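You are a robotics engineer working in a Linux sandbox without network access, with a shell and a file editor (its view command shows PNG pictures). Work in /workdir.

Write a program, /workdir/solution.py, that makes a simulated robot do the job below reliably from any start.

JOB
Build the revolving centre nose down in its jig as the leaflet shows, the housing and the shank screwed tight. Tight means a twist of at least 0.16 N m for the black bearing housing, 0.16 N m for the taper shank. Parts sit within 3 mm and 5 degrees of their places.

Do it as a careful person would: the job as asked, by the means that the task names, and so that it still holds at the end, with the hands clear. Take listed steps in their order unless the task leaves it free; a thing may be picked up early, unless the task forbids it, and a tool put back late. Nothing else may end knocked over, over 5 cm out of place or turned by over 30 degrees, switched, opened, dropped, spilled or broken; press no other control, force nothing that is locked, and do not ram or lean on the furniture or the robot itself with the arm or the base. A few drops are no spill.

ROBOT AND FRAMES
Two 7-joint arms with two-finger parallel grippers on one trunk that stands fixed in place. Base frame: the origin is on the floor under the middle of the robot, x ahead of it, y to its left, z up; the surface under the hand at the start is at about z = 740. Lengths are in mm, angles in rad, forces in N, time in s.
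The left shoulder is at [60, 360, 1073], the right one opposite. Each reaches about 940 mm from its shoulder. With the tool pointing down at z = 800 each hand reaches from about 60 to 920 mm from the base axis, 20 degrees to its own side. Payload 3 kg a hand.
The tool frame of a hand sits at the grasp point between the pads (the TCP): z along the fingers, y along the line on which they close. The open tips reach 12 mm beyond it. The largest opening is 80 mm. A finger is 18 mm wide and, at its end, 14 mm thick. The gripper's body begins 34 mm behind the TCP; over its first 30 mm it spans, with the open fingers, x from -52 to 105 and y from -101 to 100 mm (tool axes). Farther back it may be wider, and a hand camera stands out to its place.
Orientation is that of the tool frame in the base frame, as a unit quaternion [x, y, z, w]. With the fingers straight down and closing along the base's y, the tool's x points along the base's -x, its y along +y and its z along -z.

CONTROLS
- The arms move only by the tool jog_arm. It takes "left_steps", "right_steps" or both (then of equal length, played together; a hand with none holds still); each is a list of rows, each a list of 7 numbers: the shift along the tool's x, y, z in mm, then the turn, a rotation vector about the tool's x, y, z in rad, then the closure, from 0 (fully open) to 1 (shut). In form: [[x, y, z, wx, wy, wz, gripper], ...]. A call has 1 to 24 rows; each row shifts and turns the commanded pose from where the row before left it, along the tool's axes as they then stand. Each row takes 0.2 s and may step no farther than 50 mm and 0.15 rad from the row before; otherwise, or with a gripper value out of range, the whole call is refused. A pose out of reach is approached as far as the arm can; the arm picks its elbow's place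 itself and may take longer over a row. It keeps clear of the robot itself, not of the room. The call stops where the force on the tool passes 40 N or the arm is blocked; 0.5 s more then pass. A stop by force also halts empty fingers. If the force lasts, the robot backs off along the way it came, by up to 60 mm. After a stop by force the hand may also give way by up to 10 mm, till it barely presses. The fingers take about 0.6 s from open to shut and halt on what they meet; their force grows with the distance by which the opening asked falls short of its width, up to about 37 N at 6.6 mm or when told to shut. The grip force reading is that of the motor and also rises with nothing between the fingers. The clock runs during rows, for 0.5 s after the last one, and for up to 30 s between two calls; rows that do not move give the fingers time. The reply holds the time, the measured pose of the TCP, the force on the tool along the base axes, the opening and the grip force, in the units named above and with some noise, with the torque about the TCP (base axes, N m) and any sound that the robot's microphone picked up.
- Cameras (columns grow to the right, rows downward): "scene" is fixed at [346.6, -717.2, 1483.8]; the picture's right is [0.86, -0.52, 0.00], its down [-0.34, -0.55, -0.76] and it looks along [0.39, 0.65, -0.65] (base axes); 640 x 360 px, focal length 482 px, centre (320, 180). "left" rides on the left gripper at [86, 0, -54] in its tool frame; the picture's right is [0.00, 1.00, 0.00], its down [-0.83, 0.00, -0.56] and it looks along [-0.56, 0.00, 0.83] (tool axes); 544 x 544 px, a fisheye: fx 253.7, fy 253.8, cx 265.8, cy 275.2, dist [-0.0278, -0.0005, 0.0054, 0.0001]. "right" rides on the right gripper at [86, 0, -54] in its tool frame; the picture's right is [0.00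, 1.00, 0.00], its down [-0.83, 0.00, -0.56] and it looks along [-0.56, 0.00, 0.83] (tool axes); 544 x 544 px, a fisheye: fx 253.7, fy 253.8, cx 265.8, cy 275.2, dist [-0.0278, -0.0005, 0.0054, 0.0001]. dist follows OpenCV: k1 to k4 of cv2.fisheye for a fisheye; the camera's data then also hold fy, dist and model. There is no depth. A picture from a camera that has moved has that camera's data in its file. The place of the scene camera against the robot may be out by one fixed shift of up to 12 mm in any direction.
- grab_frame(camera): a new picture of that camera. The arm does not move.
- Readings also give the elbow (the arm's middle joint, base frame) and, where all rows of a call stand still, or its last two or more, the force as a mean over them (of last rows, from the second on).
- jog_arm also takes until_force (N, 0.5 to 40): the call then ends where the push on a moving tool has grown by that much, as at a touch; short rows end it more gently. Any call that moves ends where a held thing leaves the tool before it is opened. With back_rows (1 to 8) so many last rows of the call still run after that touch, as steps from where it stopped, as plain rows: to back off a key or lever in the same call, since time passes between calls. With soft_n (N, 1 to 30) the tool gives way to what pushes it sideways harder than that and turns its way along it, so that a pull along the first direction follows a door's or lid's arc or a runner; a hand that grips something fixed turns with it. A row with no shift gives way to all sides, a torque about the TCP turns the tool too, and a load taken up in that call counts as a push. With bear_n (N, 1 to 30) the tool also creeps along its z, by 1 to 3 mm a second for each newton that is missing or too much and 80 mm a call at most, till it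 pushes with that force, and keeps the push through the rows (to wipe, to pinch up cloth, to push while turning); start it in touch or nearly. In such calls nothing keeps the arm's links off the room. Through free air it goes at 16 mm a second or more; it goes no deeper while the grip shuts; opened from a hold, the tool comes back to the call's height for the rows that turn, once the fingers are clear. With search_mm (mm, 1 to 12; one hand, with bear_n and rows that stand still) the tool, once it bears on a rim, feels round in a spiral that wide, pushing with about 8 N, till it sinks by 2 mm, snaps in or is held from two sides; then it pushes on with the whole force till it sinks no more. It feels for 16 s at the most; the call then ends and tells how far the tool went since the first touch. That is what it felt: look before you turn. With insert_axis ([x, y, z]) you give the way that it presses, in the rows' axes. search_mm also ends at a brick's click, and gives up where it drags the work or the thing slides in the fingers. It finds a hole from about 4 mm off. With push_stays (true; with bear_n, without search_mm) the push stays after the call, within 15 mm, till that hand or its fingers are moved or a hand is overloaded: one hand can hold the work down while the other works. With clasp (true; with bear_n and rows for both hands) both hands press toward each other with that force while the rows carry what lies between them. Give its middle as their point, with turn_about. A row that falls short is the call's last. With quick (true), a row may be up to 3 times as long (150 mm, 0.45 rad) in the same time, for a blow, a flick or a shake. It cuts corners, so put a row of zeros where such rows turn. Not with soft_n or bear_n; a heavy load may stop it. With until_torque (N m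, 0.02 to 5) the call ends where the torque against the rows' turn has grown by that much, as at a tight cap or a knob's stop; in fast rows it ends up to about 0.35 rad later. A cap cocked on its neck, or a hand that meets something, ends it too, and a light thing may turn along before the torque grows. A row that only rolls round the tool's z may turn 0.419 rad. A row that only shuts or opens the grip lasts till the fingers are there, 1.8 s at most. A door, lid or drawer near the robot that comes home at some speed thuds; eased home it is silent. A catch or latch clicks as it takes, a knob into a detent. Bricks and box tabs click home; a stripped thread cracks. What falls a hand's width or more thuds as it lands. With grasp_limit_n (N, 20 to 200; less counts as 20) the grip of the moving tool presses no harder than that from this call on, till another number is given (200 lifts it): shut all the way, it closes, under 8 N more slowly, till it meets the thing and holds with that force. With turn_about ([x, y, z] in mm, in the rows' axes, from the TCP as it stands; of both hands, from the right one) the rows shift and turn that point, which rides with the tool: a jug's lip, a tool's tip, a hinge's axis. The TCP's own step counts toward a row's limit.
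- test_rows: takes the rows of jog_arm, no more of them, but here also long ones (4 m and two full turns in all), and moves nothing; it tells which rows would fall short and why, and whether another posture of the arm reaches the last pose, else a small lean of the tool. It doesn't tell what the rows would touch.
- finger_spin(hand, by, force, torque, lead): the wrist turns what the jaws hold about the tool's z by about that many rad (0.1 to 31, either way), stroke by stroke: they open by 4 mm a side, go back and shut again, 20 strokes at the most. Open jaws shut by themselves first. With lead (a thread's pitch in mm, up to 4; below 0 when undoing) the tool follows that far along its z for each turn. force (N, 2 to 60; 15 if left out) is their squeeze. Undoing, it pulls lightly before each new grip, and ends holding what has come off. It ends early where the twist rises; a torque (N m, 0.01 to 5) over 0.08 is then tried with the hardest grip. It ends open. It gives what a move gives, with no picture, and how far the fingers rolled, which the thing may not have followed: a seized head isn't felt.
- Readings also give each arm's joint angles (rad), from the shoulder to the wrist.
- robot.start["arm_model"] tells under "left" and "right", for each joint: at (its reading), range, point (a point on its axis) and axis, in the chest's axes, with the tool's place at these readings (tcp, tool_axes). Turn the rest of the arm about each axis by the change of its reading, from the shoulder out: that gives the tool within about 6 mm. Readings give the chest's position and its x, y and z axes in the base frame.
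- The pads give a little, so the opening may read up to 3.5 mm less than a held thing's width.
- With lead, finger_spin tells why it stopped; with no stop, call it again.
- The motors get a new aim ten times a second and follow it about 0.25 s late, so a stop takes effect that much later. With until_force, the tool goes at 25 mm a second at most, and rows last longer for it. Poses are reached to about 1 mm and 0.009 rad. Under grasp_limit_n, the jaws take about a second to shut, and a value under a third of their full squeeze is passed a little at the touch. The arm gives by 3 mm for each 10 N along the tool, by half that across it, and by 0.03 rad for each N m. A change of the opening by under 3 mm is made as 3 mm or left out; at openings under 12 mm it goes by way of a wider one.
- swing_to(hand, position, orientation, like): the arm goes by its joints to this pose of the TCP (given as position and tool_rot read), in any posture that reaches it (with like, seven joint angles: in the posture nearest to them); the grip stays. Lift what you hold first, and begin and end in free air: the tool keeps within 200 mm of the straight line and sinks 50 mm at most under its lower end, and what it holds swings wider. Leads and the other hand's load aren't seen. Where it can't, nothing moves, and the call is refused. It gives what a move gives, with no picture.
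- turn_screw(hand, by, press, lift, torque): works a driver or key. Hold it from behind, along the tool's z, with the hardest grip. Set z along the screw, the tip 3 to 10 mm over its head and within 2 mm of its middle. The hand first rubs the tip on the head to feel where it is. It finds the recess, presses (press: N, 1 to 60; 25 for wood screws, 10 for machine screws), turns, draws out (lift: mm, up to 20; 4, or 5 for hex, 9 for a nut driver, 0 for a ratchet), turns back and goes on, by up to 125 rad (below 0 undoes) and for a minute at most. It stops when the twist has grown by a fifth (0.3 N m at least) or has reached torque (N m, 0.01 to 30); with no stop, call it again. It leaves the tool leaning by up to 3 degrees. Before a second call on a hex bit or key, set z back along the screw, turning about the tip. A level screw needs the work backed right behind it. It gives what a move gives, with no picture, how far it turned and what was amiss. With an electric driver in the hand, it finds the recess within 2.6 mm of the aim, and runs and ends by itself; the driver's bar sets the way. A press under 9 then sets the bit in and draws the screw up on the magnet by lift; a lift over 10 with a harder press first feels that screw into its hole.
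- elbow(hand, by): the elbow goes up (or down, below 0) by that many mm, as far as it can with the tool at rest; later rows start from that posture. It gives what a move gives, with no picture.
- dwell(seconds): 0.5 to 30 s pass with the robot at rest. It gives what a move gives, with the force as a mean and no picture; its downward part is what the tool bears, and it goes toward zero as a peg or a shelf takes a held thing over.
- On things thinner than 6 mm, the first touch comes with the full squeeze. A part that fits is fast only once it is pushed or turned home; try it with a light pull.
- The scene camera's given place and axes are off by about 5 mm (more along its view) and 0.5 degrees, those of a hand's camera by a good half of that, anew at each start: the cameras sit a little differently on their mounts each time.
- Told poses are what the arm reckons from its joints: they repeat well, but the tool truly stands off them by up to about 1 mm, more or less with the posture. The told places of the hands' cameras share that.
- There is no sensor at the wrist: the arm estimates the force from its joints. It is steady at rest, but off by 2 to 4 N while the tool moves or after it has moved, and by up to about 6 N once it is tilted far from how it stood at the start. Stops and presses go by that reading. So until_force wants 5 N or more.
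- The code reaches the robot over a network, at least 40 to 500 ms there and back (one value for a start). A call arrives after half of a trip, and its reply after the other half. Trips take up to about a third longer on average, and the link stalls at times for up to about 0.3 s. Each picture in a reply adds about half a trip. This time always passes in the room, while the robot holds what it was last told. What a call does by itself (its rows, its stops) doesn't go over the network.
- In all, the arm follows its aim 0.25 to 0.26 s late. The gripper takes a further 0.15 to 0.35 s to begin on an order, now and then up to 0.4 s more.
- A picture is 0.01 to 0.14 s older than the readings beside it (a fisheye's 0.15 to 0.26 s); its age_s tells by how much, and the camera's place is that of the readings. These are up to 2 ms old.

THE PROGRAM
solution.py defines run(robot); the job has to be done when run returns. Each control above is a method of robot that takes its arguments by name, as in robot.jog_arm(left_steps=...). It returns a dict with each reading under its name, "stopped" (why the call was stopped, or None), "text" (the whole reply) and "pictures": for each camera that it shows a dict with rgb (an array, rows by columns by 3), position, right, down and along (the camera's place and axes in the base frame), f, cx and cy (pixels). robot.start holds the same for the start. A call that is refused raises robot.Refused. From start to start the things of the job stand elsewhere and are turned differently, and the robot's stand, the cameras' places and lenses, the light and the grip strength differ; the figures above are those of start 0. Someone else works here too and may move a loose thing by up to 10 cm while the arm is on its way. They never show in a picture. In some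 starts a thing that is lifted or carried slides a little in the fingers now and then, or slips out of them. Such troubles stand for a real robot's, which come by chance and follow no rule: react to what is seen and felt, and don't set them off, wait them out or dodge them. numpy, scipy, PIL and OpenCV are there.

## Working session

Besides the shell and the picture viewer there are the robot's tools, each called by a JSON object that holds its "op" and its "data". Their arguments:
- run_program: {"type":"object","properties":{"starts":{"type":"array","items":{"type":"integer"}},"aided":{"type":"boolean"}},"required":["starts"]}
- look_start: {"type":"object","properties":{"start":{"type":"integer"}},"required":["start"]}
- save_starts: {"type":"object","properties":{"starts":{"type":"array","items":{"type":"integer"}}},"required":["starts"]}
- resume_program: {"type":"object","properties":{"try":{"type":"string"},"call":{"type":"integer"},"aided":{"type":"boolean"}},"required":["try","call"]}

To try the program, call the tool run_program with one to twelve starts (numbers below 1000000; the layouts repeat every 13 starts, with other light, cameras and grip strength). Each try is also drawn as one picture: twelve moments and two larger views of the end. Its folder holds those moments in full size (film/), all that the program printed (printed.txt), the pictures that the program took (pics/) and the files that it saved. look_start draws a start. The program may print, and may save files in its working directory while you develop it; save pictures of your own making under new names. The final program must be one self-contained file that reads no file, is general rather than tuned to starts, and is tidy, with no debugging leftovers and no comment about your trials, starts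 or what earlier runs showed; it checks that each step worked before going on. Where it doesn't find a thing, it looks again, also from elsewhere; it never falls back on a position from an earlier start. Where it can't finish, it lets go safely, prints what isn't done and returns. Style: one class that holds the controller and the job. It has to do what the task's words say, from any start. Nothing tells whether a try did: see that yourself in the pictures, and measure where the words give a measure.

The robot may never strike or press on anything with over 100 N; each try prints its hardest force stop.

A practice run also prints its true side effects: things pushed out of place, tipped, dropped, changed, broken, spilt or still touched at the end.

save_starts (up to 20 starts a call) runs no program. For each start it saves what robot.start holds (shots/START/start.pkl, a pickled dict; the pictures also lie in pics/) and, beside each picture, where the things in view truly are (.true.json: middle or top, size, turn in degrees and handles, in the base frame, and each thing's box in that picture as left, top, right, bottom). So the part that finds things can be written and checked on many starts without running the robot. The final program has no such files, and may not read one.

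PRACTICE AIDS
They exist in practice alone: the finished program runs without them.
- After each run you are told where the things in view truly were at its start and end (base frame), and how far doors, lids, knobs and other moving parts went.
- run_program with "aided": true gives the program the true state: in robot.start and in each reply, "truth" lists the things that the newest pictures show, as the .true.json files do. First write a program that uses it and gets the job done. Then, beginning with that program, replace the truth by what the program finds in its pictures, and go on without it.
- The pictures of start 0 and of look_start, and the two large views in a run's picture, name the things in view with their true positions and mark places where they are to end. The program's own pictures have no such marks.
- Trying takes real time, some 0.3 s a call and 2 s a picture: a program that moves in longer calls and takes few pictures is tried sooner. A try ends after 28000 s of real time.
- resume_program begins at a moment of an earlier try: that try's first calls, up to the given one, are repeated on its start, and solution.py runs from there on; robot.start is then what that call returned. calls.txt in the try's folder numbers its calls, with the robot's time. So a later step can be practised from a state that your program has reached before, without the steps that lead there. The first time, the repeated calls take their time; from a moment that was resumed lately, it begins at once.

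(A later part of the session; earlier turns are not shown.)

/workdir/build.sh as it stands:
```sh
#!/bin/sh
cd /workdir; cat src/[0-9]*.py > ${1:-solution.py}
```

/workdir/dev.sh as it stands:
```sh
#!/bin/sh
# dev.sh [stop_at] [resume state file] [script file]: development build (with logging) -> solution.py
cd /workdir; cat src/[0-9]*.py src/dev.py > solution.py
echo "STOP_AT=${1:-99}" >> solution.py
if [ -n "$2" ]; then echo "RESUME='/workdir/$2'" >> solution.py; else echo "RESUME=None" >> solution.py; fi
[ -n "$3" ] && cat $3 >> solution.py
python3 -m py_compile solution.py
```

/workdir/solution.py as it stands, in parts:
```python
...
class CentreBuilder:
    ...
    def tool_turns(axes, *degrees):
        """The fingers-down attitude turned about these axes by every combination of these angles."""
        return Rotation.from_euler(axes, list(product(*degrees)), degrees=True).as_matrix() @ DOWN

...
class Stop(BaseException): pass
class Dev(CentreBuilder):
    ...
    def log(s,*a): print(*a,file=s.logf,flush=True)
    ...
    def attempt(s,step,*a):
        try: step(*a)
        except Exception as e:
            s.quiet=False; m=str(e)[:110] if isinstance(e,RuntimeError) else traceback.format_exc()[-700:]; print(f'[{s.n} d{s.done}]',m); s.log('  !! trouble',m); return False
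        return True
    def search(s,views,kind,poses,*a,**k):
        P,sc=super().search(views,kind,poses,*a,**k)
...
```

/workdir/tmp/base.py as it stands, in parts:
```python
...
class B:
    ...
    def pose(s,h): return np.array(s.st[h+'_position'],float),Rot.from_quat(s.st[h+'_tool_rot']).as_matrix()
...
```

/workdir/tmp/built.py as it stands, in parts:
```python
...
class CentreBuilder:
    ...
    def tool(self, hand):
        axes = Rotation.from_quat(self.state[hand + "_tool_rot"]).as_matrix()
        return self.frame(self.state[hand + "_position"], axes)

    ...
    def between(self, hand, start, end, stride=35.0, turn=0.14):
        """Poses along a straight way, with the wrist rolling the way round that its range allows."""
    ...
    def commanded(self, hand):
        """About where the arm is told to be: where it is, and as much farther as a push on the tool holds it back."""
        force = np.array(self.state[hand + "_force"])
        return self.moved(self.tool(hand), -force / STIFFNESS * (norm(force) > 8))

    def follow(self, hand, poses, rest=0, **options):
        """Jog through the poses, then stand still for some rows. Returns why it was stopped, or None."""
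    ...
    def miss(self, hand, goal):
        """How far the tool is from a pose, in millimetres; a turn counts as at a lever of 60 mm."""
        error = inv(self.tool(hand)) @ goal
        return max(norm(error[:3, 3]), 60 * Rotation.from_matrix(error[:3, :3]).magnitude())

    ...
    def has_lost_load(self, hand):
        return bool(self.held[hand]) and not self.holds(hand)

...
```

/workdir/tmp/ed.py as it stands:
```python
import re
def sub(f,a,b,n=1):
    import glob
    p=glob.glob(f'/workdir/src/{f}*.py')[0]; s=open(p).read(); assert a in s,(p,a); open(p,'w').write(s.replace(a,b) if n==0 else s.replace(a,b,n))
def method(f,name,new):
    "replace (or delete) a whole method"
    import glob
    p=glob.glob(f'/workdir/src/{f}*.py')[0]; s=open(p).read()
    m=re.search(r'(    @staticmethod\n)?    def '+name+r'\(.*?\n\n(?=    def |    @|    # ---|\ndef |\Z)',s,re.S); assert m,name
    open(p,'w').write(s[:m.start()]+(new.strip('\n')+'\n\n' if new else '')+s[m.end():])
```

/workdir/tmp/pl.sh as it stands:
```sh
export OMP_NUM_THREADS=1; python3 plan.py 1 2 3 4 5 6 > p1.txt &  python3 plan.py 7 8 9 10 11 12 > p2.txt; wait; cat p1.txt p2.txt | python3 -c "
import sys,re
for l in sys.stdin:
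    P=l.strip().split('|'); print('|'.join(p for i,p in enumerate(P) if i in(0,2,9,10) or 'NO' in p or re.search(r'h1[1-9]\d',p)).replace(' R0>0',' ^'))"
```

{"op": "run_program", "data": {"starts": [21,28,29,30,31,32,33,38], "aided": true}}

```text
start 21: the program ran to its end; ended at 406 s after 190 calls; force stops 0; side effects: none; picture: runs/024_start21/film.png
truly, at the start (base frame, mm): bronze nose ring middle [675.0, -81.0, 751.0], turned -76.0 degrees; pointed spindle middle [640.0, 27.0, 756.0], turned -93.0 degrees; large ball bearing middle [676.0, 167.0, 745.0], turned 40.0 degrees; bronze spacer middle [630.0, 234.0, 745.0], turned 96.0 degrees; black thrust washer middle [805.0, 290.0, 762.0], turned -90.0 degrees; ball cage middle [805.0, 220.0, 762.0], turned -90.0 degrees; black thrust washer middle [805.0, 150.0, 762.0], turned -90.0 degrees; small ball bearing middle [915.0, 349.0, 744.0], turned 127.0 degrees; black bearing housing middle [882.0, -336.0, 764.0], turned 22.0 degrees; taper shank middle [644.0, -212.0, 751.0], turned -83.0 degrees
truly, at the end (base frame, mm): bronze nose ring middle [770.0, -10.0, 787.0], turned -90.0 degrees; pointed spindle middle [770.0, -10.0, 799.0], turned 168.0 degrees; large ball bearing middle [770.0, -10.0, 807.0], turned 28.0 degrees; bronze spacer middle [770.0, -10.0, 818.0], turned 85.0 degrees; black thrust washer middle [770.0, -10.0, 834.0], turned -110.0 degrees; ball cage middle [770.0, -10.0, 829.0], turned -98.0 degrees; black thrust washer middle [770.0, -10.0, 825.0], turned -100.0 degrees; small ball bearing middle [770.0, -10.0, 840.0], turned 127.0 degrees; black bearing housing middle [882.0, -336.0, 764.0], turned 22.0 degrees; taper shank middle [644.0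, -212.0, 751.0], turned -83.0 degrees
 in advance
    plan = self.take(thing, self.moves)
  File "solution.py", line 1473, in take
    self.inspect(thing, next(options(thing), None))
                        ~~~~^^^^^^^^^^^^^^^^^^^^^^
  File "solution.py", line 1058, in moves
    grasps = self.grasps(thing)
  File "solution.py", line 899, in grasps
    across = turns[angles[:, 1] == 90]
                   ^^^^^^
NameError: name 'angles' is not defined

[188 d8] Traceback (most recent call last):
  File "solution.py", line 1586, in attempt
    try: step(*a)
         ~~~~^^^^
  File "solution.py", line 1610, in advance
    return super().advance()
           ~~~~~~~~~~~~~~~^^
  File "solution.py", line 1505, in advance
    plan = self.take(thing, self.moves)
  File "solution.py", line 1473, in take
    self.inspect(thing, next(options(thing), None))
                        ~~~~^^^^^^^^^^^^^^^^^^^^^^
  File "solution.py", line 1058, in moves
    grasps = self.grasps(thing)
  File "solution.py", line 899, in grasps
    across = turns[angles[:, 1] == 90]
                   ^^^^^^
NameError: name 'angles' is not defined

[188 d8] Traceback (most recent call last):
  File "solution.py", line 1586, in attempt
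    try: step(*a)
         ~~~~^^^^
  File "solution.py", line 1610, in advance
    return super().advance()
           ~~~~~~~~~~~~~~~^^
  File "solution.py", line 1505, in advance
    plan = self.take(thing, self.moves)
  File "solution.py", line 1473, in take
    self.inspect(thing, next(options(thing), None))
                        ~~~~^^^^^^^^^^^^^^^^^^^^^^
  File "solution.py", line 1058, in moves
    grasps = self.grasps(thing)
  File "solution.py", line 899, in grasps
    across = turns[angles[:, 1] == 90]
                   ^^^^^^
NameError: name 'angles' is not defined

[188 d8] Traceback (most recent call last):
  File "solution.py", line 1586, in attempt
    try: step(*a)
         ~~~~^^^^
  File "solution.py", line 1610, in advance
    return super().advance()
           ~~~~~~~~~~~~~~~^^
  File "solution.py", line 1505, in advance
    plan = self.take(thing, self.moves)
  File "solution.py", line 1473, in take
    self.inspect(thing, next(options(thing), None))
                        ~~~~^^^^^^^^^^^^^^^^^^^^^^
  File "solution.py", line 1058, in moves
    grasps = self.grasps(thing)
  File "solution.py", line 899, in grasps
    across = turns[angles[:, 1] == 90]
                   ^^^^^^
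NameError: name 'angles' is not defined

not fitted: housing, shank
done 8 calls 190 real 477s

start 28: the program ran to its end; ended at 523 s after 216 calls; force stops 0; side effects: none; picture: runs/024_start28/film.png
truly, at the start (base frame, mm): bronze nose ring middle [848.0, 385.0, 751.0], turned -170.0 degrees; pointed spindle middle [644.0, -8.0, 756.0], turned 74.0 degrees; large ball bearing middle [717.0, 394.0, 745.0], turned 30.0 degrees; bronze spacer middle [747.0, 119.0, 745.0], turned -85.0 degrees; black thrust washer middle [805.0, 290.0, 762.0], turned -90.0 degrees; ball cage middle [800.0, 199.0, 756.0], turned -84.0 degrees; black thrust washer middle [805.0, 150.0, 762.0], turned -90.0 degrees; small ball bearing middle [864.0, 241.0, 744.0], turned 98.0 degrees; black bearing housing middle [645.0, -138.0, 764.0], turned -108.0 degrees; taper shank middle [856.0, -126.0, 751.0], turned 111.0 degrees
truly, at the end (base frame, mm): bronze nose ring middle [770.0, -10.0, 787.0], turned 90.0 degrees; pointed spindle middle [770.0, -10.0, 799.0], turned -177.0 degrees; large ball bearing middle [770.0, -10.0, 807.0], turned 0.0 degrees; bronze spacer middle [770.0, -10.0, 818.0], turned -95.0 degrees; black thrust washer middle [770.0, -10.0, 834.0], turned -109.0 degrees; ball cage middle [770.0, -10.0, 829.0], turned -16.0 degrees; black thrust washer middle [770.0, -10.0, 825.0], turned -100.0 degrees; small ball bearing middle [770.0, -10.0, 840.0], turned 99.0 degrees; black bearing housing middle [642.0, -137.0, 764.0], turned -152.0 degrees; taper shank middle [856.0, -126.0, 751.0], turned 111.0 degrees
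 in advance
    plan = self.take(thing, self.moves)
  File "solution.py", line 1473, in take
    self.inspect(thing, next(options(thing), None))
                        ~~~~^^^^^^^^^^^^^^^^^^^^^^
  File "solution.py", line 1058, in moves
    grasps = self.grasps(thing)
  File "solution.py", line 899, in grasps
    across = turns[angles[:, 1] == 90]
                   ^^^^^^
NameError: name 'angles' is not defined

[214 d8] Traceback (most recent call last):
  File "solution.py", line 1586, in attempt
    try: step(*a)
         ~~~~^^^^
  File "solution.py", line 1610, in advance
    return super().advance()
           ~~~~~~~~~~~~~~~^^
  File "solution.py", line 1505, in advance
    plan = self.take(thing, self.moves)
  File "solution.py", line 1473, in take
    self.inspect(thing, next(options(thing), None))
                        ~~~~^^^^^^^^^^^^^^^^^^^^^^
  File "solution.py", line 1058, in moves
    grasps = self.grasps(thing)
  File "solution.py", line 899, in grasps
    across = turns[angles[:, 1] == 90]
                   ^^^^^^
NameError: name 'angles' is not defined

[214 d8] Traceback (most recent call last):
  File "solution.py", line 1586, in attempt
    try: step(*a)
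         ~~~~^^^^
  File "solution.py", line 1610, in advance
    return super().advance()
           ~~~~~~~~~~~~~~~^^
  File "solution.py", line 1505, in advance
    plan = self.take(thing, self.moves)
  File "solution.py", line 1473, in take
    self.inspect(thing, next(options(thing), None))
                        ~~~~^^^^^^^^^^^^^^^^^^^^^^
  File "solution.py", line 1058, in moves
    grasps = self.grasps(thing)
  File "solution.py", line 899, in grasps
    across = turns[angles[:, 1] == 90]
                   ^^^^^^
NameError: name 'angles' is not defined

[214 d8] Traceback (most recent call last):
  File "solution.py", line 1586, in attempt
    try: step(*a)
         ~~~~^^^^
  File "solution.py", line 1610, in advance
    return super().advance()
           ~~~~~~~~~~~~~~~^^
  File "solution.py", line 1505, in advance
    plan = self.take(thing, self.moves)
  File "solution.py", line 1473, in take
    self.inspect(thing, next(options(thing), None))
                        ~~~~^^^^^^^^^^^^^^^^^^^^^^
  File "solution.py", line 1058, in moves
    grasps = self.grasps(thing)
  File "solution.py", line 899, in grasps
    across = turns[angles[:, 1] == 90]
                   ^^^^^^
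NameError: name 'angles' is not defined

not fitted: housing, shank
done 8 calls 216 real 583s

start 29: the program ran to its end; ended at 436 s after 184 calls; force stops 0; side effects: none; picture: runs/024_start29/film.png
truly, at the start (base frame, mm): bronze nose ring middle [643.0, -187.0, 751.0], turned 134.0 degrees; pointed spindle middle [810.0, -163.0, 756.0], turned -70.0 degrees; large ball bearing middle [668.0, -71.0, 745.0], turned -63.0 degrees; bronze spacer middle [692.0, 199.0, 745.0], turned 166.0 degrees; black thrust washer middle [805.0, 290.0, 762.0], turned -90.0 degrees; ball cage middle [805.0, 220.0, 762.0], turned -90.0 degrees; black thrust washer middle [805.0, 150.0, 762.0], turned -90.0 degrees; small ball bearing middle [629.0, 52.0, 744.0], turned 15.0 degrees; black bearing housing middle [700.0, -281.0, 764.0], turned 78.0 degrees; taper shank middle [851.0, -319.0, 751.0], turned 13.0 degrees
truly, at the end (base frame, mm): bronze nose ring middle [770.0, -10.0, 787.0], turned 90.0 degrees; pointed spindle middle [770.0, -10.0, 799.0], turned 142.0 degrees; large ball bearing middle [770.0, -10.0, 807.0], turned -63.0 degrees; bronze spacer middle [770.0, -10.0, 818.0], turned 156.0 degrees; black thrust washer middle [770.0, -10.0, 834.0], turned -110.0 degrees; ball cage middle [771.0, -10.0, 829.0], turned -101.0 degrees; black thrust washer middle [771.0, -10.0, 825.0], turned -101.0 degrees; small ball bearing middle [770.0, -10.0, 840.0], turned 6.0 degrees; black bearing housing middle [700.0, -281.0, 764.0], turned 78.0 degrees; taper shank middle [851.0, -319.0, 751.0], turned 13.0 degrees
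 in advance
    plan = self.take(thing, self.moves)
  File "solution.py", line 1473, in take
    self.inspect(thing, next(options(thing), None))
                        ~~~~^^^^^^^^^^^^^^^^^^^^^^
  File "solution.py", line 1058, in moves
    grasps = self.grasps(thing)
  File "solution.py", line 899, in grasps
    across = turns[angles[:, 1] == 90]
                   ^^^^^^
NameError: name 'angles' is not defined

[182 d8] Traceback (most recent call last):
  File "solution.py", line 1586, in attempt
    try: step(*a)
         ~~~~^^^^
  File "solution.py", line 1610, in advance
    return super().advance()
           ~~~~~~~~~~~~~~~^^
  File "solution.py", line 1505, in advance
    plan = self.take(thing, self.moves)
  File "solution.py", line 1473, in take
    self.inspect(thing, next(options(thing), None))
                        ~~~~^^^^^^^^^^^^^^^^^^^^^^
  File "solution.py", line 1058, in moves
    grasps = self.grasps(thing)
  File "solution.py", line 899, in grasps
    across = turns[angles[:, 1] == 90]
                   ^^^^^^
NameError: name 'angles' is not defined

[182 d8] Traceback (most recent call last):
  File "solution.py", line 1586, in attempt
    try: step(*a)
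         ~~~~^^^^
  File "solution.py", line 1610, in advance
    return super().advance()
           ~~~~~~~~~~~~~~~^^
  File "solution.py", line 1505, in advance
    plan = self.take(thing, self.moves)
  File "solution.py", line 1473, in take
    self.inspect(thing, next(options(thing), None))
                        ~~~~^^^^^^^^^^^^^^^^^^^^^^
  File "solution.py", line 1058, in moves
    grasps = self.grasps(thing)
  File "solution.py", line 899, in grasps
    across = turns[angles[:, 1] == 90]
                   ^^^^^^
NameError: name 'angles' is not defined

[182 d8] Traceback (most recent call last):
  File "solution.py", line 1586, in attempt
    try: step(*a)
         ~~~~^^^^
  File "solution.py", line 1610, in advance
    return super().advance()
           ~~~~~~~~~~~~~~~^^
  File "solution.py", line 1505, in advance
    plan = self.take(thing, self.moves)
  File "solution.py", line 1473, in take
    self.inspect(thing, next(options(thing), None))
                        ~~~~^^^^^^^^^^^^^^^^^^^^^^
  File "solution.py", line 1058, in moves
    grasps = self.grasps(thing)
  File "solution.py", line 899, in grasps
    across = turns[angles[:, 1] == 90]
                   ^^^^^^
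NameError: name 'angles' is not defined

not fitted: housing, shank
done 8 calls 184 real 505s

start 30: the program ran to its end; ended at 653 s after 264 calls; force stops 0; side effects: none; picture: runs/024_start30/film.png
truly, at the start (base frame, mm): bronze nose ring middle [739.0, -255.0, 751.0], turned 164.0 degrees; pointed spindle middle [708.0, -209.0, 756.0], turned 79.0 degrees; large ball bearing middle [827.0, -242.0, 745.0], turned -158.0 degrees; bronze spacer middle [724.0, 104.0, 745.0], turned 1.0 degrees; black thrust washer middle [805.0, 190.0, 762.0], turned -90.0 degrees; ball cage middle [805.0, 120.0, 762.0], turned -90.0 degrees; black thrust washer middle [805.0, 50.0, 762.0], turned -90.0 degrees; small ball bearing middle [894.0, -178.0, 744.0], turned -30.0 degrees; black bearing housing middle [641.0, 3.0, 764.0], turned 111.0 degrees; taper shank middle [708.0, -511.0, 751.0], turned -167.0 degrees
truly, at the end (base frame, mm): bronze nose ring middle [770.0, -110.0, 787.0], turned 89.0 degrees; pointed spindle middle [770.0, -110.0, 799.0], turned -139.0 degrees; large ball bearing middle [771.0, -110.0, 807.0], turned 168.0 degrees; bronze spacer middle [770.0, -110.0, 818.0], turned -59.0 degrees; black thrust washer middle [771.0, -110.0, 834.0], turned -151.0 degrees; ball cage middle [770.0, -110.0, 829.0], turned -141.0 degrees; black thrust washer middle [770.0, -110.0, 825.0], turned -118.0 degrees; small ball bearing middle [771.0, -110.0, 840.0], turned -61.0 degrees; black bearing housing middle [641.0, 3.0, 764.0], turned 111.0 degrees; taper shank middle [708.0, -511.0, 751.0], turned -167.0 degrees
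 in advance
    plan = self.take(thing, self.moves)
  File "solution.py", line 1473, in take
    self.inspect(thing, next(options(thing), None))
                        ~~~~^^^^^^^^^^^^^^^^^^^^^^
  File "solution.py", line 1058, in moves
    grasps = self.grasps(thing)
  File "solution.py", line 899, in grasps
    across = turns[angles[:, 1] == 90]
                   ^^^^^^
NameError: name 'angles' is not defined

[262 d8] Traceback (most recent call last):
  File "solution.py", line 1586, in attempt
    try: step(*a)
         ~~~~^^^^
  File "solution.py", line 1610, in advance
    return super().advance()
           ~~~~~~~~~~~~~~~^^
  File "solution.py", line 1505, in advance
    plan = self.take(thing, self.moves)
  File "solution.py", line 1473, in take
    self.inspect(thing, next(options(thing), None))
                        ~~~~^^^^^^^^^^^^^^^^^^^^^^
  File "solution.py", line 1058, in moves
    grasps = self.grasps(thing)
  File "solution.py", line 899, in grasps
    across = turns[angles[:, 1] == 90]
                   ^^^^^^
NameError: name 'angles' is not defined

[262 d8] Traceback (most recent call last):
  File "solution.py", line 1586, in attempt
    try: step(*a)
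         ~~~~^^^^
  File "solution.py", line 1610, in advance
    return super().advance()
           ~~~~~~~~~~~~~~~^^
  File "solution.py", line 1505, in advance
    plan = self.take(thing, self.moves)
  File "solution.py", line 1473, in take
    self.inspect(thing, next(options(thing), None))
                        ~~~~^^^^^^^^^^^^^^^^^^^^^^
  File "solution.py", line 1058, in moves
    grasps = self.grasps(thing)
  File "solution.py", line 899, in grasps
    across = turns[angles[:, 1] == 90]
                   ^^^^^^
NameError: name 'angles' is not defined

[262 d8] Traceback (most recent call last):
  File "solution.py", line 1586, in attempt
    try: step(*a)
         ~~~~^^^^
  File "solution.py", line 1610, in advance
    return super().advance()
           ~~~~~~~~~~~~~~~^^
  File "solution.py", line 1505, in advance
    plan = self.take(thing, self.moves)
  File "solution.py", line 1473, in take
    self.inspect(thing, next(options(thing), None))
                        ~~~~^^^^^^^^^^^^^^^^^^^^^^
  File "solution.py", line 1058, in moves
    grasps = self.grasps(thing)
  File "solution.py", line 899, in grasps
    across = turns[angles[:, 1] == 90]
                   ^^^^^^
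NameError: name 'angles' is not defined

not fitted: housing, shank
done 8 calls 264 real 722s

start 31: the program ran to its end; ended at 435 s after 211 calls; force stops 0; side effects: none; picture: runs/024_start31/film.png
truly, at the start (base frame, mm): bronze nose ring middle [625.0, -64.0, 751.0], turned 101.0 degrees; pointed spindle middle [829.0, -250.0, 756.0], turned 127.0 degrees; large ball bearing middle [639.0, 39.0, 745.0], turned 12.0 degrees; bronze spacer middle [666.0, -240.0, 745.0], turned -23.0 degrees; black thrust washer middle [805.0, 140.0, 762.0], turned -90.0 degrees; ball cage middle [809.0, 89.0, 757.0], turned -93.0 degrees; black thrust washer middle [805.0, 0.0, 762.0], turned -90.0 degrees; small ball bearing middle [790.0, 235.0, 744.0], turned -151.0 degrees; black bearing housing middle [873.0, -19.0, 764.0], turned -43.0 degrees; taper shank middle [656.0, -417.0, 751.0], turned 70.0 degrees
truly, at the end (base frame, mm): bronze nose ring middle [770.0, -161.0, 787.0], turned 91.0 degrees; pointed spindle middle [770.0, -160.0, 799.0], turned -165.0 degrees; large ball bearing middle [770.0, -160.0, 807.0], turned 9.0 degrees; bronze spacer middle [770.0, -160.0, 818.0], turned -7.0 degrees; black thrust washer middle [770.0, -160.0, 825.0], turned -113.0 degrees; ball cage middle [770.0, -160.0, 829.0], turned -173.0 degrees; black thrust washer middle [770.0, -160.0, 834.0], turned -141.0 degrees; small ball bearing middle [770.0, -160.0, 840.0], turned 121.0 degrees; black bearing housing middle [873.0, -19.0, 764.0], turned -43.0 degrees; taper shank middle [656.0, -417.0, 751.0], turned 70.0 degrees
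 in advance
    plan = self.take(thing, self.moves)
  File "solution.py", line 1473, in take
    self.inspect(thing, next(options(thing), None))
                        ~~~~^^^^^^^^^^^^^^^^^^^^^^
  File "solution.py", line 1058, in moves
    grasps = self.grasps(thing)
  File "solution.py", line 899, in grasps
    across = turns[angles[:, 1] == 90]
                   ^^^^^^
NameError: name 'angles' is not defined

[209 d8] Traceback (most recent call last):
  File "solution.py", line 1586, in attempt
    try: step(*a)
         ~~~~^^^^
  File "solution.py", line 1610, in advance
    return super().advance()
           ~~~~~~~~~~~~~~~^^
  File "solution.py", line 1505, in advance
    plan = self.take(thing, self.moves)
  File "solution.py", line 1473, in take
    self.inspect(thing, next(options(thing), None))
                        ~~~~^^^^^^^^^^^^^^^^^^^^^^
  File "solution.py", line 1058, in moves
    grasps = self.grasps(thing)
  File "solution.py", line 899, in grasps
    across = turns[angles[:, 1] == 90]
                   ^^^^^^
NameError: name 'angles' is not defined

[209 d8] Traceback (most recent call last):
  File "solution.py", line 1586, in attempt
    try: step(*a)
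         ~~~~^^^^
  File "solution.py", line 1610, in advance
    return super().advance()
           ~~~~~~~~~~~~~~~^^
  File "solution.py", line 1505, in advance
    plan = self.take(thing, self.moves)
  File "solution.py", line 1473, in take
    self.inspect(thing, next(options(thing), None))
                        ~~~~^^^^^^^^^^^^^^^^^^^^^^
  File "solution.py", line 1058, in moves
    grasps = self.grasps(thing)
  File "solution.py", line 899, in grasps
    across = turns[angles[:, 1] == 90]
                   ^^^^^^
NameError: name 'angles' is not defined

[209 d8] Traceback (most recent call last):
  File "solution.py", line 1586, in attempt
    try: step(*a)
         ~~~~^^^^
  File "solution.py", line 1610, in advance
    return super().advance()
           ~~~~~~~~~~~~~~~^^
  File "solution.py", line 1505, in advance
    plan = self.take(thing, self.moves)
  File "solution.py", line 1473, in take
    self.inspect(thing, next(options(thing), None))
                        ~~~~^^^^^^^^^^^^^^^^^^^^^^
  File "solution.py", line 1058, in moves
    grasps = self.grasps(thing)
  File "solution.py", line 899, in grasps
    across = turns[angles[:, 1] == 90]
                   ^^^^^^
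NameError: name 'angles' is not defined

not fitted: housing, shank
done 8 calls 211 real 605s

start 32: the program ran to its end; ended at 551 s after 222 calls; force stops 1, the hardest at 40 N; side effects: none; picture: runs/024_start32/film.png
truly, at the start (base frame, mm): bronze nose ring middle [615.0, 76.0, 751.0], turned 88.0 degrees; pointed spindle middle [707.0, -249.0, 756.0], turned 62.0 degrees; large ball bearing middle [731.0, 103.0, 745.0], turned 2.0 degrees; bronze spacer middle [881.0, -145.0, 745.0], turned 103.0 degrees; black thrust washer middle [805.0, 140.0, 762.0], turned -90.0 degrees; ball cage middle [805.0, 50.0, 757.0], turned -84.0 degrees; black thrust washer middle [805.0, 0.0, 762.0], turned -90.0 degrees; small ball bearing middle [637.0, -115.0, 744.0], turned -28.0 degrees; black bearing housing middle [595.0, -223.0, 764.0], turned -108.0 degrees; taper shank middle [810.0, -308.0, 751.0], turned 117.0 degrees
truly, at the end (base frame, mm): bronze nose ring middle [770.0, -160.0, 787.0], turned 91.0 degrees; pointed spindle middle [770.0, -160.0, 799.0], turned -159.0 degrees; large ball bearing middle [771.0, -160.0, 807.0], turned -56.0 degrees; bronze spacer middle [770.0, -160.0, 818.0], turned 53.0 degrees; black thrust washer middle [771.0, -160.0, 834.0], turned -130.0 degrees; ball cage middle [771.0, -160.0, 829.0], turned -55.0 degrees; black thrust washer middle [771.0, -160.0, 825.0], turned -150.0 degrees; small ball bearing middle [771.0, -160.0, 840.0], turned -38.0 degrees; black bearing housing middle [595.0, -223.0, 764.0], turned -108.0 degrees; taper shank middle [810.0, -308.0, 751.0], turned 117.0 degrees
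 in advance
    plan = self.take(thing, self.moves)
  File "solution.py", line 1473, in take
    self.inspect(thing, next(options(thing), None))
                        ~~~~^^^^^^^^^^^^^^^^^^^^^^
  File "solution.py", line 1058, in moves
    grasps = self.grasps(thing)
  File "solution.py", line 899, in grasps
    across = turns[angles[:, 1] == 90]
                   ^^^^^^
NameError: name 'angles' is not defined

[220 d8] Traceback (most recent call last):
  File "solution.py", line 1586, in attempt
    try: step(*a)
         ~~~~^^^^
  File "solution.py", line 1610, in advance
    return super().advance()
           ~~~~~~~~~~~~~~~^^
  File "solution.py", line 1505, in advance
    plan = self.take(thing, self.moves)
  File "solution.py", line 1473, in take
    self.inspect(thing, next(options(thing), None))
                        ~~~~^^^^^^^^^^^^^^^^^^^^^^
  File "solution.py", line 1058, in moves
    grasps = self.grasps(thing)
  File "solution.py", line 899, in grasps
    across = turns[angles[:, 1] == 90]
                   ^^^^^^
NameError: name 'angles' is not defined

[220 d8] Traceback (most recent call last):
  File "solution.py", line 1586, in attempt
    try: step(*a)
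         ~~~~^^^^
  File "solution.py", line 1610, in advance
    return super().advance()
           ~~~~~~~~~~~~~~~^^
  File "solution.py", line 1505, in advance
    plan = self.take(thing, self.moves)
  File "solution.py", line 1473, in take
    self.inspect(thing, next(options(thing), None))
                        ~~~~^^^^^^^^^^^^^^^^^^^^^^
  File "solution.py", line 1058, in moves
    grasps = self.grasps(thing)
  File "solution.py", line 899, in grasps
    across = turns[angles[:, 1] == 90]
                   ^^^^^^
NameError: name 'angles' is not defined

[220 d8] Traceback (most recent call last):
  File "solution.py", line 1586, in attempt
    try: step(*a)
         ~~~~^^^^
  File "solution.py", line 1610, in advance
    return super().advance()
           ~~~~~~~~~~~~~~~^^
  File "solution.py", line 1505, in advance
    plan = self.take(thing, self.moves)
  File "solution.py", line 1473, in take
    self.inspect(thing, next(options(thing), None))
                        ~~~~^^^^^^^^^^^^^^^^^^^^^^
  File "solution.py", line 1058, in moves
    grasps = self.grasps(thing)
  File "solution.py", line 899, in grasps
    across = turns[angles[:, 1] == 90]
                   ^^^^^^
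NameError: name 'angles' is not defined

not fitted: housing, shank
done 8 calls 222 real 651s

start 33: the program ran to its end; ended at 467 s after 195 calls; force stops 0; side effects: none; picture: runs/024_start33/film.png
truly, at the start (base frame, mm): bronze nose ring middle [847.0, -253.0, 751.0], turned 152.0 degrees; pointed spindle middle [688.0, -231.0, 756.0], turned -26.0 degrees; large ball bearing middle [709.0, 206.0, 745.0], turned 147.0 degrees; bronze spacer middle [865.0, 94.0, 745.0], turned -145.0 degrees; black thrust washer middle [805.0, 140.0, 762.0], turned -90.0 degrees; ball cage middle [809.0, 94.0, 750.0], turned -90.0 degrees; black thrust washer middle [805.0, 0.0, 762.0], turned -90.0 degrees; small ball bearing middle [654.0, -108.0, 744.0], turned 177.0 degrees; black bearing housing middle [673.0, -341.0, 764.0], turned 114.0 degrees; taper shank middle [854.0, -574.0, 751.0], turned -10.0 degrees
truly, at the end (base frame, mm): bronze nose ring middle [770.0, -161.0, 787.0], turned -90.0 degrees; pointed spindle middle [770.0, -161.0, 799.0], turned 37.0 degrees; large ball bearing middle [770.0, -160.0, 807.0], turned 74.0 degrees; bronze spacer middle [770.0, -160.0, 818.0], turned -168.0 degrees; black thrust washer middle [770.0, -160.0, 825.0], turned -129.0 degrees; ball cage middle [770.0, -160.0, 829.0], turned -164.0 degrees; black thrust washer middle [770.0, -160.0, 834.0], turned -143.0 degrees; small ball bearing middle [771.0, -161.0, 840.0], turned 149.0 degrees; black bearing housing middle [673.0, -341.0, 764.0], turned 114.0 degrees; taper shank middle [854.0, -574.0, 751.0], turned -10.0 degrees
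 in advance
    plan = self.take(thing, self.moves)
  File "solution.py", line 1473, in take
    self.inspect(thing, next(options(thing), None))
                        ~~~~^^^^^^^^^^^^^^^^^^^^^^
  File "solution.py", line 1058, in moves
    grasps = self.grasps(thing)
  File "solution.py", line 899, in grasps
    across = turns[angles[:, 1] == 90]
                   ^^^^^^
NameError: name 'angles' is not defined

[193 d8] Traceback (most recent call last):
  File "solution.py", line 1586, in attempt
    try: step(*a)
         ~~~~^^^^
  File "solution.py", line 1610, in advance
    return super().advance()
           ~~~~~~~~~~~~~~~^^
  File "solution.py", line 1505, in advance
    plan = self.take(thing, self.moves)
  File "solution.py", line 1473, in take
    self.inspect(thing, next(options(thing), None))
                        ~~~~^^^^^^^^^^^^^^^^^^^^^^
  File "solution.py", line 1058, in moves
    grasps = self.grasps(thing)
  File "solution.py", line 899, in grasps
    across = turns[angles[:, 1] == 90]
                   ^^^^^^
NameError: name 'angles' is not defined

[193 d8] Traceback (most recent call last):
  File "solution.py", line 1586, in attempt
    try: step(*a)
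         ~~~~^^^^
  File "solution.py", line 1610, in advance
    return super().advance()
           ~~~~~~~~~~~~~~~^^
  File "solution.py", line 1505, in advance
    plan = self.take(thing, self.moves)
  File "solution.py", line 1473, in take
    self.inspect(thing, next(options(thing), None))
                        ~~~~^^^^^^^^^^^^^^^^^^^^^^
  File "solution.py", line 1058, in moves
    grasps = self.grasps(thing)
  File "solution.py", line 899, in grasps
    across = turns[angles[:, 1] == 90]
                   ^^^^^^
NameError: name 'angles' is not defined

[193 d8] Traceback (most recent call last):
  File "solution.py", line 1586, in attempt
    try: step(*a)
         ~~~~^^^^
  File "solution.py", line 1610, in advance
    return super().advance()
           ~~~~~~~~~~~~~~~^^
  File "solution.py", line 1505, in advance
    plan = self.take(thing, self.moves)
  File "solution.py", line 1473, in take
    self.inspect(thing, next(options(thing), None))
                        ~~~~^^^^^^^^^^^^^^^^^^^^^^
  File "solution.py", line 1058, in moves
    grasps = self.grasps(thing)
  File "solution.py", line 899, in grasps
    across = turns[angles[:, 1] == 90]
                   ^^^^^^
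NameError: name 'angles' is not defined

not fitted: housing, shank
done 8 calls 195 real 600s

start 38: the program ran to its end; ended at 347 s after 179 calls; force stops 0; side effects: none; picture: runs/024_start38/film.png
truly, at the start (base frame, mm): bronze nose ring middle [635.0, 145.0, 751.0], turned 71.0 degrees; pointed spindle middle [636.0, -337.0, 756.0], turned 120.0 degrees; large ball bearing middle [710.0, -69.0, 745.0], turned 113.0 degrees; bronze spacer middle [748.0, 127.0, 745.0], turned -136.0 degrees; black thrust washer middle [805.0, 90.0, 762.0], turned -90.0 degrees; ball cage middle [805.0, 20.0, 762.0], turned -90.0 degrees; black thrust washer middle [805.0, -50.0, 762.0], turned -90.0 degrees; small ball bearing middle [828.0, -130.0, 744.0], turned -100.0 degrees; black bearing housing middle [936.0, -214.0, 764.0], turned 122.0 degrees; taper shank middle [802.0, -344.0, 751.0], turned 16.0 degrees
truly, at the end (base frame, mm): bronze nose ring middle [770.0, -210.0, 787.0], turned 90.0 degrees; pointed spindle middle [770.0, -210.0, 799.0], turned 168.0 degrees; large ball bearing middle [770.0, -209.0, 807.0], turned 102.0 degrees; bronze spacer middle [770.0, -210.0, 818.0], turned 153.0 degrees; black thrust washer middle [770.0, -209.0, 834.0], turned -171.0 degrees; ball cage middle [770.0, -210.0, 829.0], turned -150.0 degrees; black thrust washer middle [770.0, -210.0, 825.0], turned -140.0 degrees; small ball bearing middle [770.0, -210.0, 840.0], turned -90.0 degrees; black bearing housing middle [936.0, -214.0, 764.0], turned 122.0 degrees; taper shank middle [802.0, -344.0, 751.0], turned 16.0 degrees
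 in advance
    plan = self.take(thing, self.moves)
  File "solution.py", line 1473, in take
    self.inspect(thing, next(options(thing), None))
                        ~~~~^^^^^^^^^^^^^^^^^^^^^^
  File "solution.py", line 1058, in moves
    grasps = self.grasps(thing)
  File "solution.py", line 899, in grasps
    across = turns[angles[:, 1] == 90]
                   ^^^^^^
NameError: name 'angles' is not defined

[177 d8] Traceback (most recent call last):
  File "solution.py", line 1586, in attempt
    try: step(*a)
         ~~~~^^^^
  File "solution.py", line 1610, in advance
    return super().advance()
           ~~~~~~~~~~~~~~~^^
  File "solution.py", line 1505, in advance
    plan = self.take(thing, self.moves)
  File "solution.py", line 1473, in take
    self.inspect(thing, next(options(thing), None))
                        ~~~~^^^^^^^^^^^^^^^^^^^^^^
  File "solution.py", line 1058, in moves
    grasps = self.grasps(thing)
  File "solution.py", line 899, in grasps
    across = turns[angles[:, 1] == 90]
                   ^^^^^^
NameError: name 'angles' is not defined

[177 d8] Traceback (most recent call last):
  File "solution.py", line 1586, in attempt
    try: step(*a)
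         ~~~~^^^^
  File "solution.py", line 1610, in advance
    return super().advance()
           ~~~~~~~~~~~~~~~^^
  File "solution.py", line 1505, in advance
    plan = self.take(thing, self.moves)
  File "solution.py", line 1473, in take
    self.inspect(thing, next(options(thing), None))
                        ~~~~^^^^^^^^^^^^^^^^^^^^^^
  File "solution.py", line 1058, in moves
    grasps = self.grasps(thing)
  File "solution.py", line 899, in grasps
    across = turns[angles[:, 1] == 90]
                   ^^^^^^
NameError: name 'angles' is not defined

[177 d8] Traceback (most recent call last):
  File "solution.py", line 1586, in attempt
    try: step(*a)
         ~~~~^^^^
  File "solution.py", line 1610, in advance
    return super().advance()
           ~~~~~~~~~~~~~~~^^
  File "solution.py", line 1505, in advance
    plan = self.take(thing, self.moves)
  File "solution.py", line 1473, in take
    self.inspect(thing, next(options(thing), None))
                        ~~~~^^^^^^^^^^^^^^^^^^^^^^
  File "solution.py", line 1058, in moves
    grasps = self.grasps(thing)
  File "solution.py", line 899, in grasps
    across = turns[angles[:, 1] == 90]
                   ^^^^^^
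NameError: name 'angles' is not defined

not fitted: housing, shank
done 8 calls 179 real 461s
```

```bash
cd /workdir/tmp; cat > lint.py <<'E'
import sys,symtable,builtins,re,ast
src=open(sys.argv[1]).read(); top=symtable.symtable(src,'x','exec'); known={s.get_name() for s in top.get_symbols() if s.is_assigned() or s.is_imported() or s.is_namespace()}|set(dir(builtins))
def walk(t):
    for s in t.get_symbols():
        if s.is_global() and s.get_name() not in known: print('UNDEFINED',t.get_name(),s.get_name())
    for c in t.get_children(): walk(c)
walk(top)
cls=[n for n in ast.parse(src).body if isinstance(n,ast.ClassDef)][0]
have={n.name for n in cls.body if isinstance(n,ast.FunctionDef)}|{n.attr for n in ast.walk(cls) if isinstance(n,ast.Attribute) and isinstance(n.ctx,ast.Store)}
for n in ast.walk(cls):
    if isinstance(n,ast.Attribute) and isinstance(n.value,ast.Name) and n.value.id in('self','future') and n.attr not in have: print('NO ATTRIBUTE',n.attr)
for f in cls.body:
    if isinstance(f,ast.FunctionDef):
        N=[n for n in ast.walk(f) if isinstance(n,ast.Name)]; used={n.id for n in N if isinstance(n.ctx,ast.Load)}
        for x in ({n.id for n in N}|{a.arg for a in f.args.args})-used-{'_'}: print('unused',f.name,x)
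E
cat > e7.py <<'E'
from ed import *
sub('50','across = turns[angles[:, 1] == 90]','across = pose[:3, :3] @ self.tool_turns("ZY", spins, [90])')
sub('dev',"s.log('  !! trouble',m); return False","s.log('  !! trouble',m)\n            if not isinstance(e,(RuntimeError,s.robot.Refused)): raise Stop()\n            return False")
E
python3 e7.py; cd ..; echo 'python3 tmp/lint.py solution.py' >> dev.sh; echo 'python3 tmp/lint.py ${1:-solution.py}' >> build.sh; ./dev.sh; grep -h -E "trouble (the|not|no)" runs/024_*/log.txt | sort | uniq -c; grep -h -B1 -E "STOP.*(40|pass)" runs/024_start32/log.txt | cut -c1-220| head -4; cd tmp; sh pl.sh | grep -cE "NO|Error"; cat p1.txt p2.txt | wc -l; cat p1.txt p2.txt | grep NO | cut -c1-300
```

```text
      1   !! trouble the large bearing did not come up with the hand
      1   !! trouble the large bearing is not where it was seen
      1   !! trouble the nose ring is not where it was seen
    64 R 15  t188 [770.8, -160.4, 829.6] 0d F [0.2, -1.0, 1.6] gap 25.9 0.0   
    65 R 7 {'until_force': 12} t190 [771.3, -160.2, 810.0] 0d F [-0.6, -0.8, 3.1] gap 25.9 0.3 STOP row 7: the force on the tool passed its limit at 40 N (the readings are from after the stop)  
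1
12
11 14s |nos R0>0 0.1 n9 h54|spi R25>10 2.8 n1 h0 NOWAY R44>-40 3.0 n15 h58|lar L20>20 1.7 n14 h83|spa R0>0 0.2 n13 h88 x594|was L20>20 1.7 n16 h92|cag L20>20 1.8 n14 h91|was L20>20 1.8 n9 h114|sma L30>30 2.5 n12 h102|hou R20>2 1.6 n12 h29 R52>-45 3.8 n16 h22 R0>0 0.1 n10 h97|sha R46>-45 3.6 n24 h49 
```

```bash
cd /workdir/tmp; cat > e8.py <<'E'
from ed import *
method('60','feel','''
    def feel(self, hand, goal, force, near):
        """Go slowly toward a pose, and slower still near it, till the tool meets this force.

        The joints' friction can feel like a touch, so a stop counts only if it is near the goal or comes twice.
        """
        for _ in range(3):
            before, way = self.tool(hand), self.between(hand, self.commanded(hand), goal, 2.5)
            way = [pose for i, pose in enumerate(way) if i % 2 or norm((pose - goal)[:3, 3]) < near]
            self.follow(hand, way, until_force=force)
            if self.miss(hand, goal) < near or self.miss(hand, before) < 4 or self.has_lost_load(hand):
                return
''')
E
python3 e8.py; cd ..; ./dev.sh
```

```text
(no output)
```

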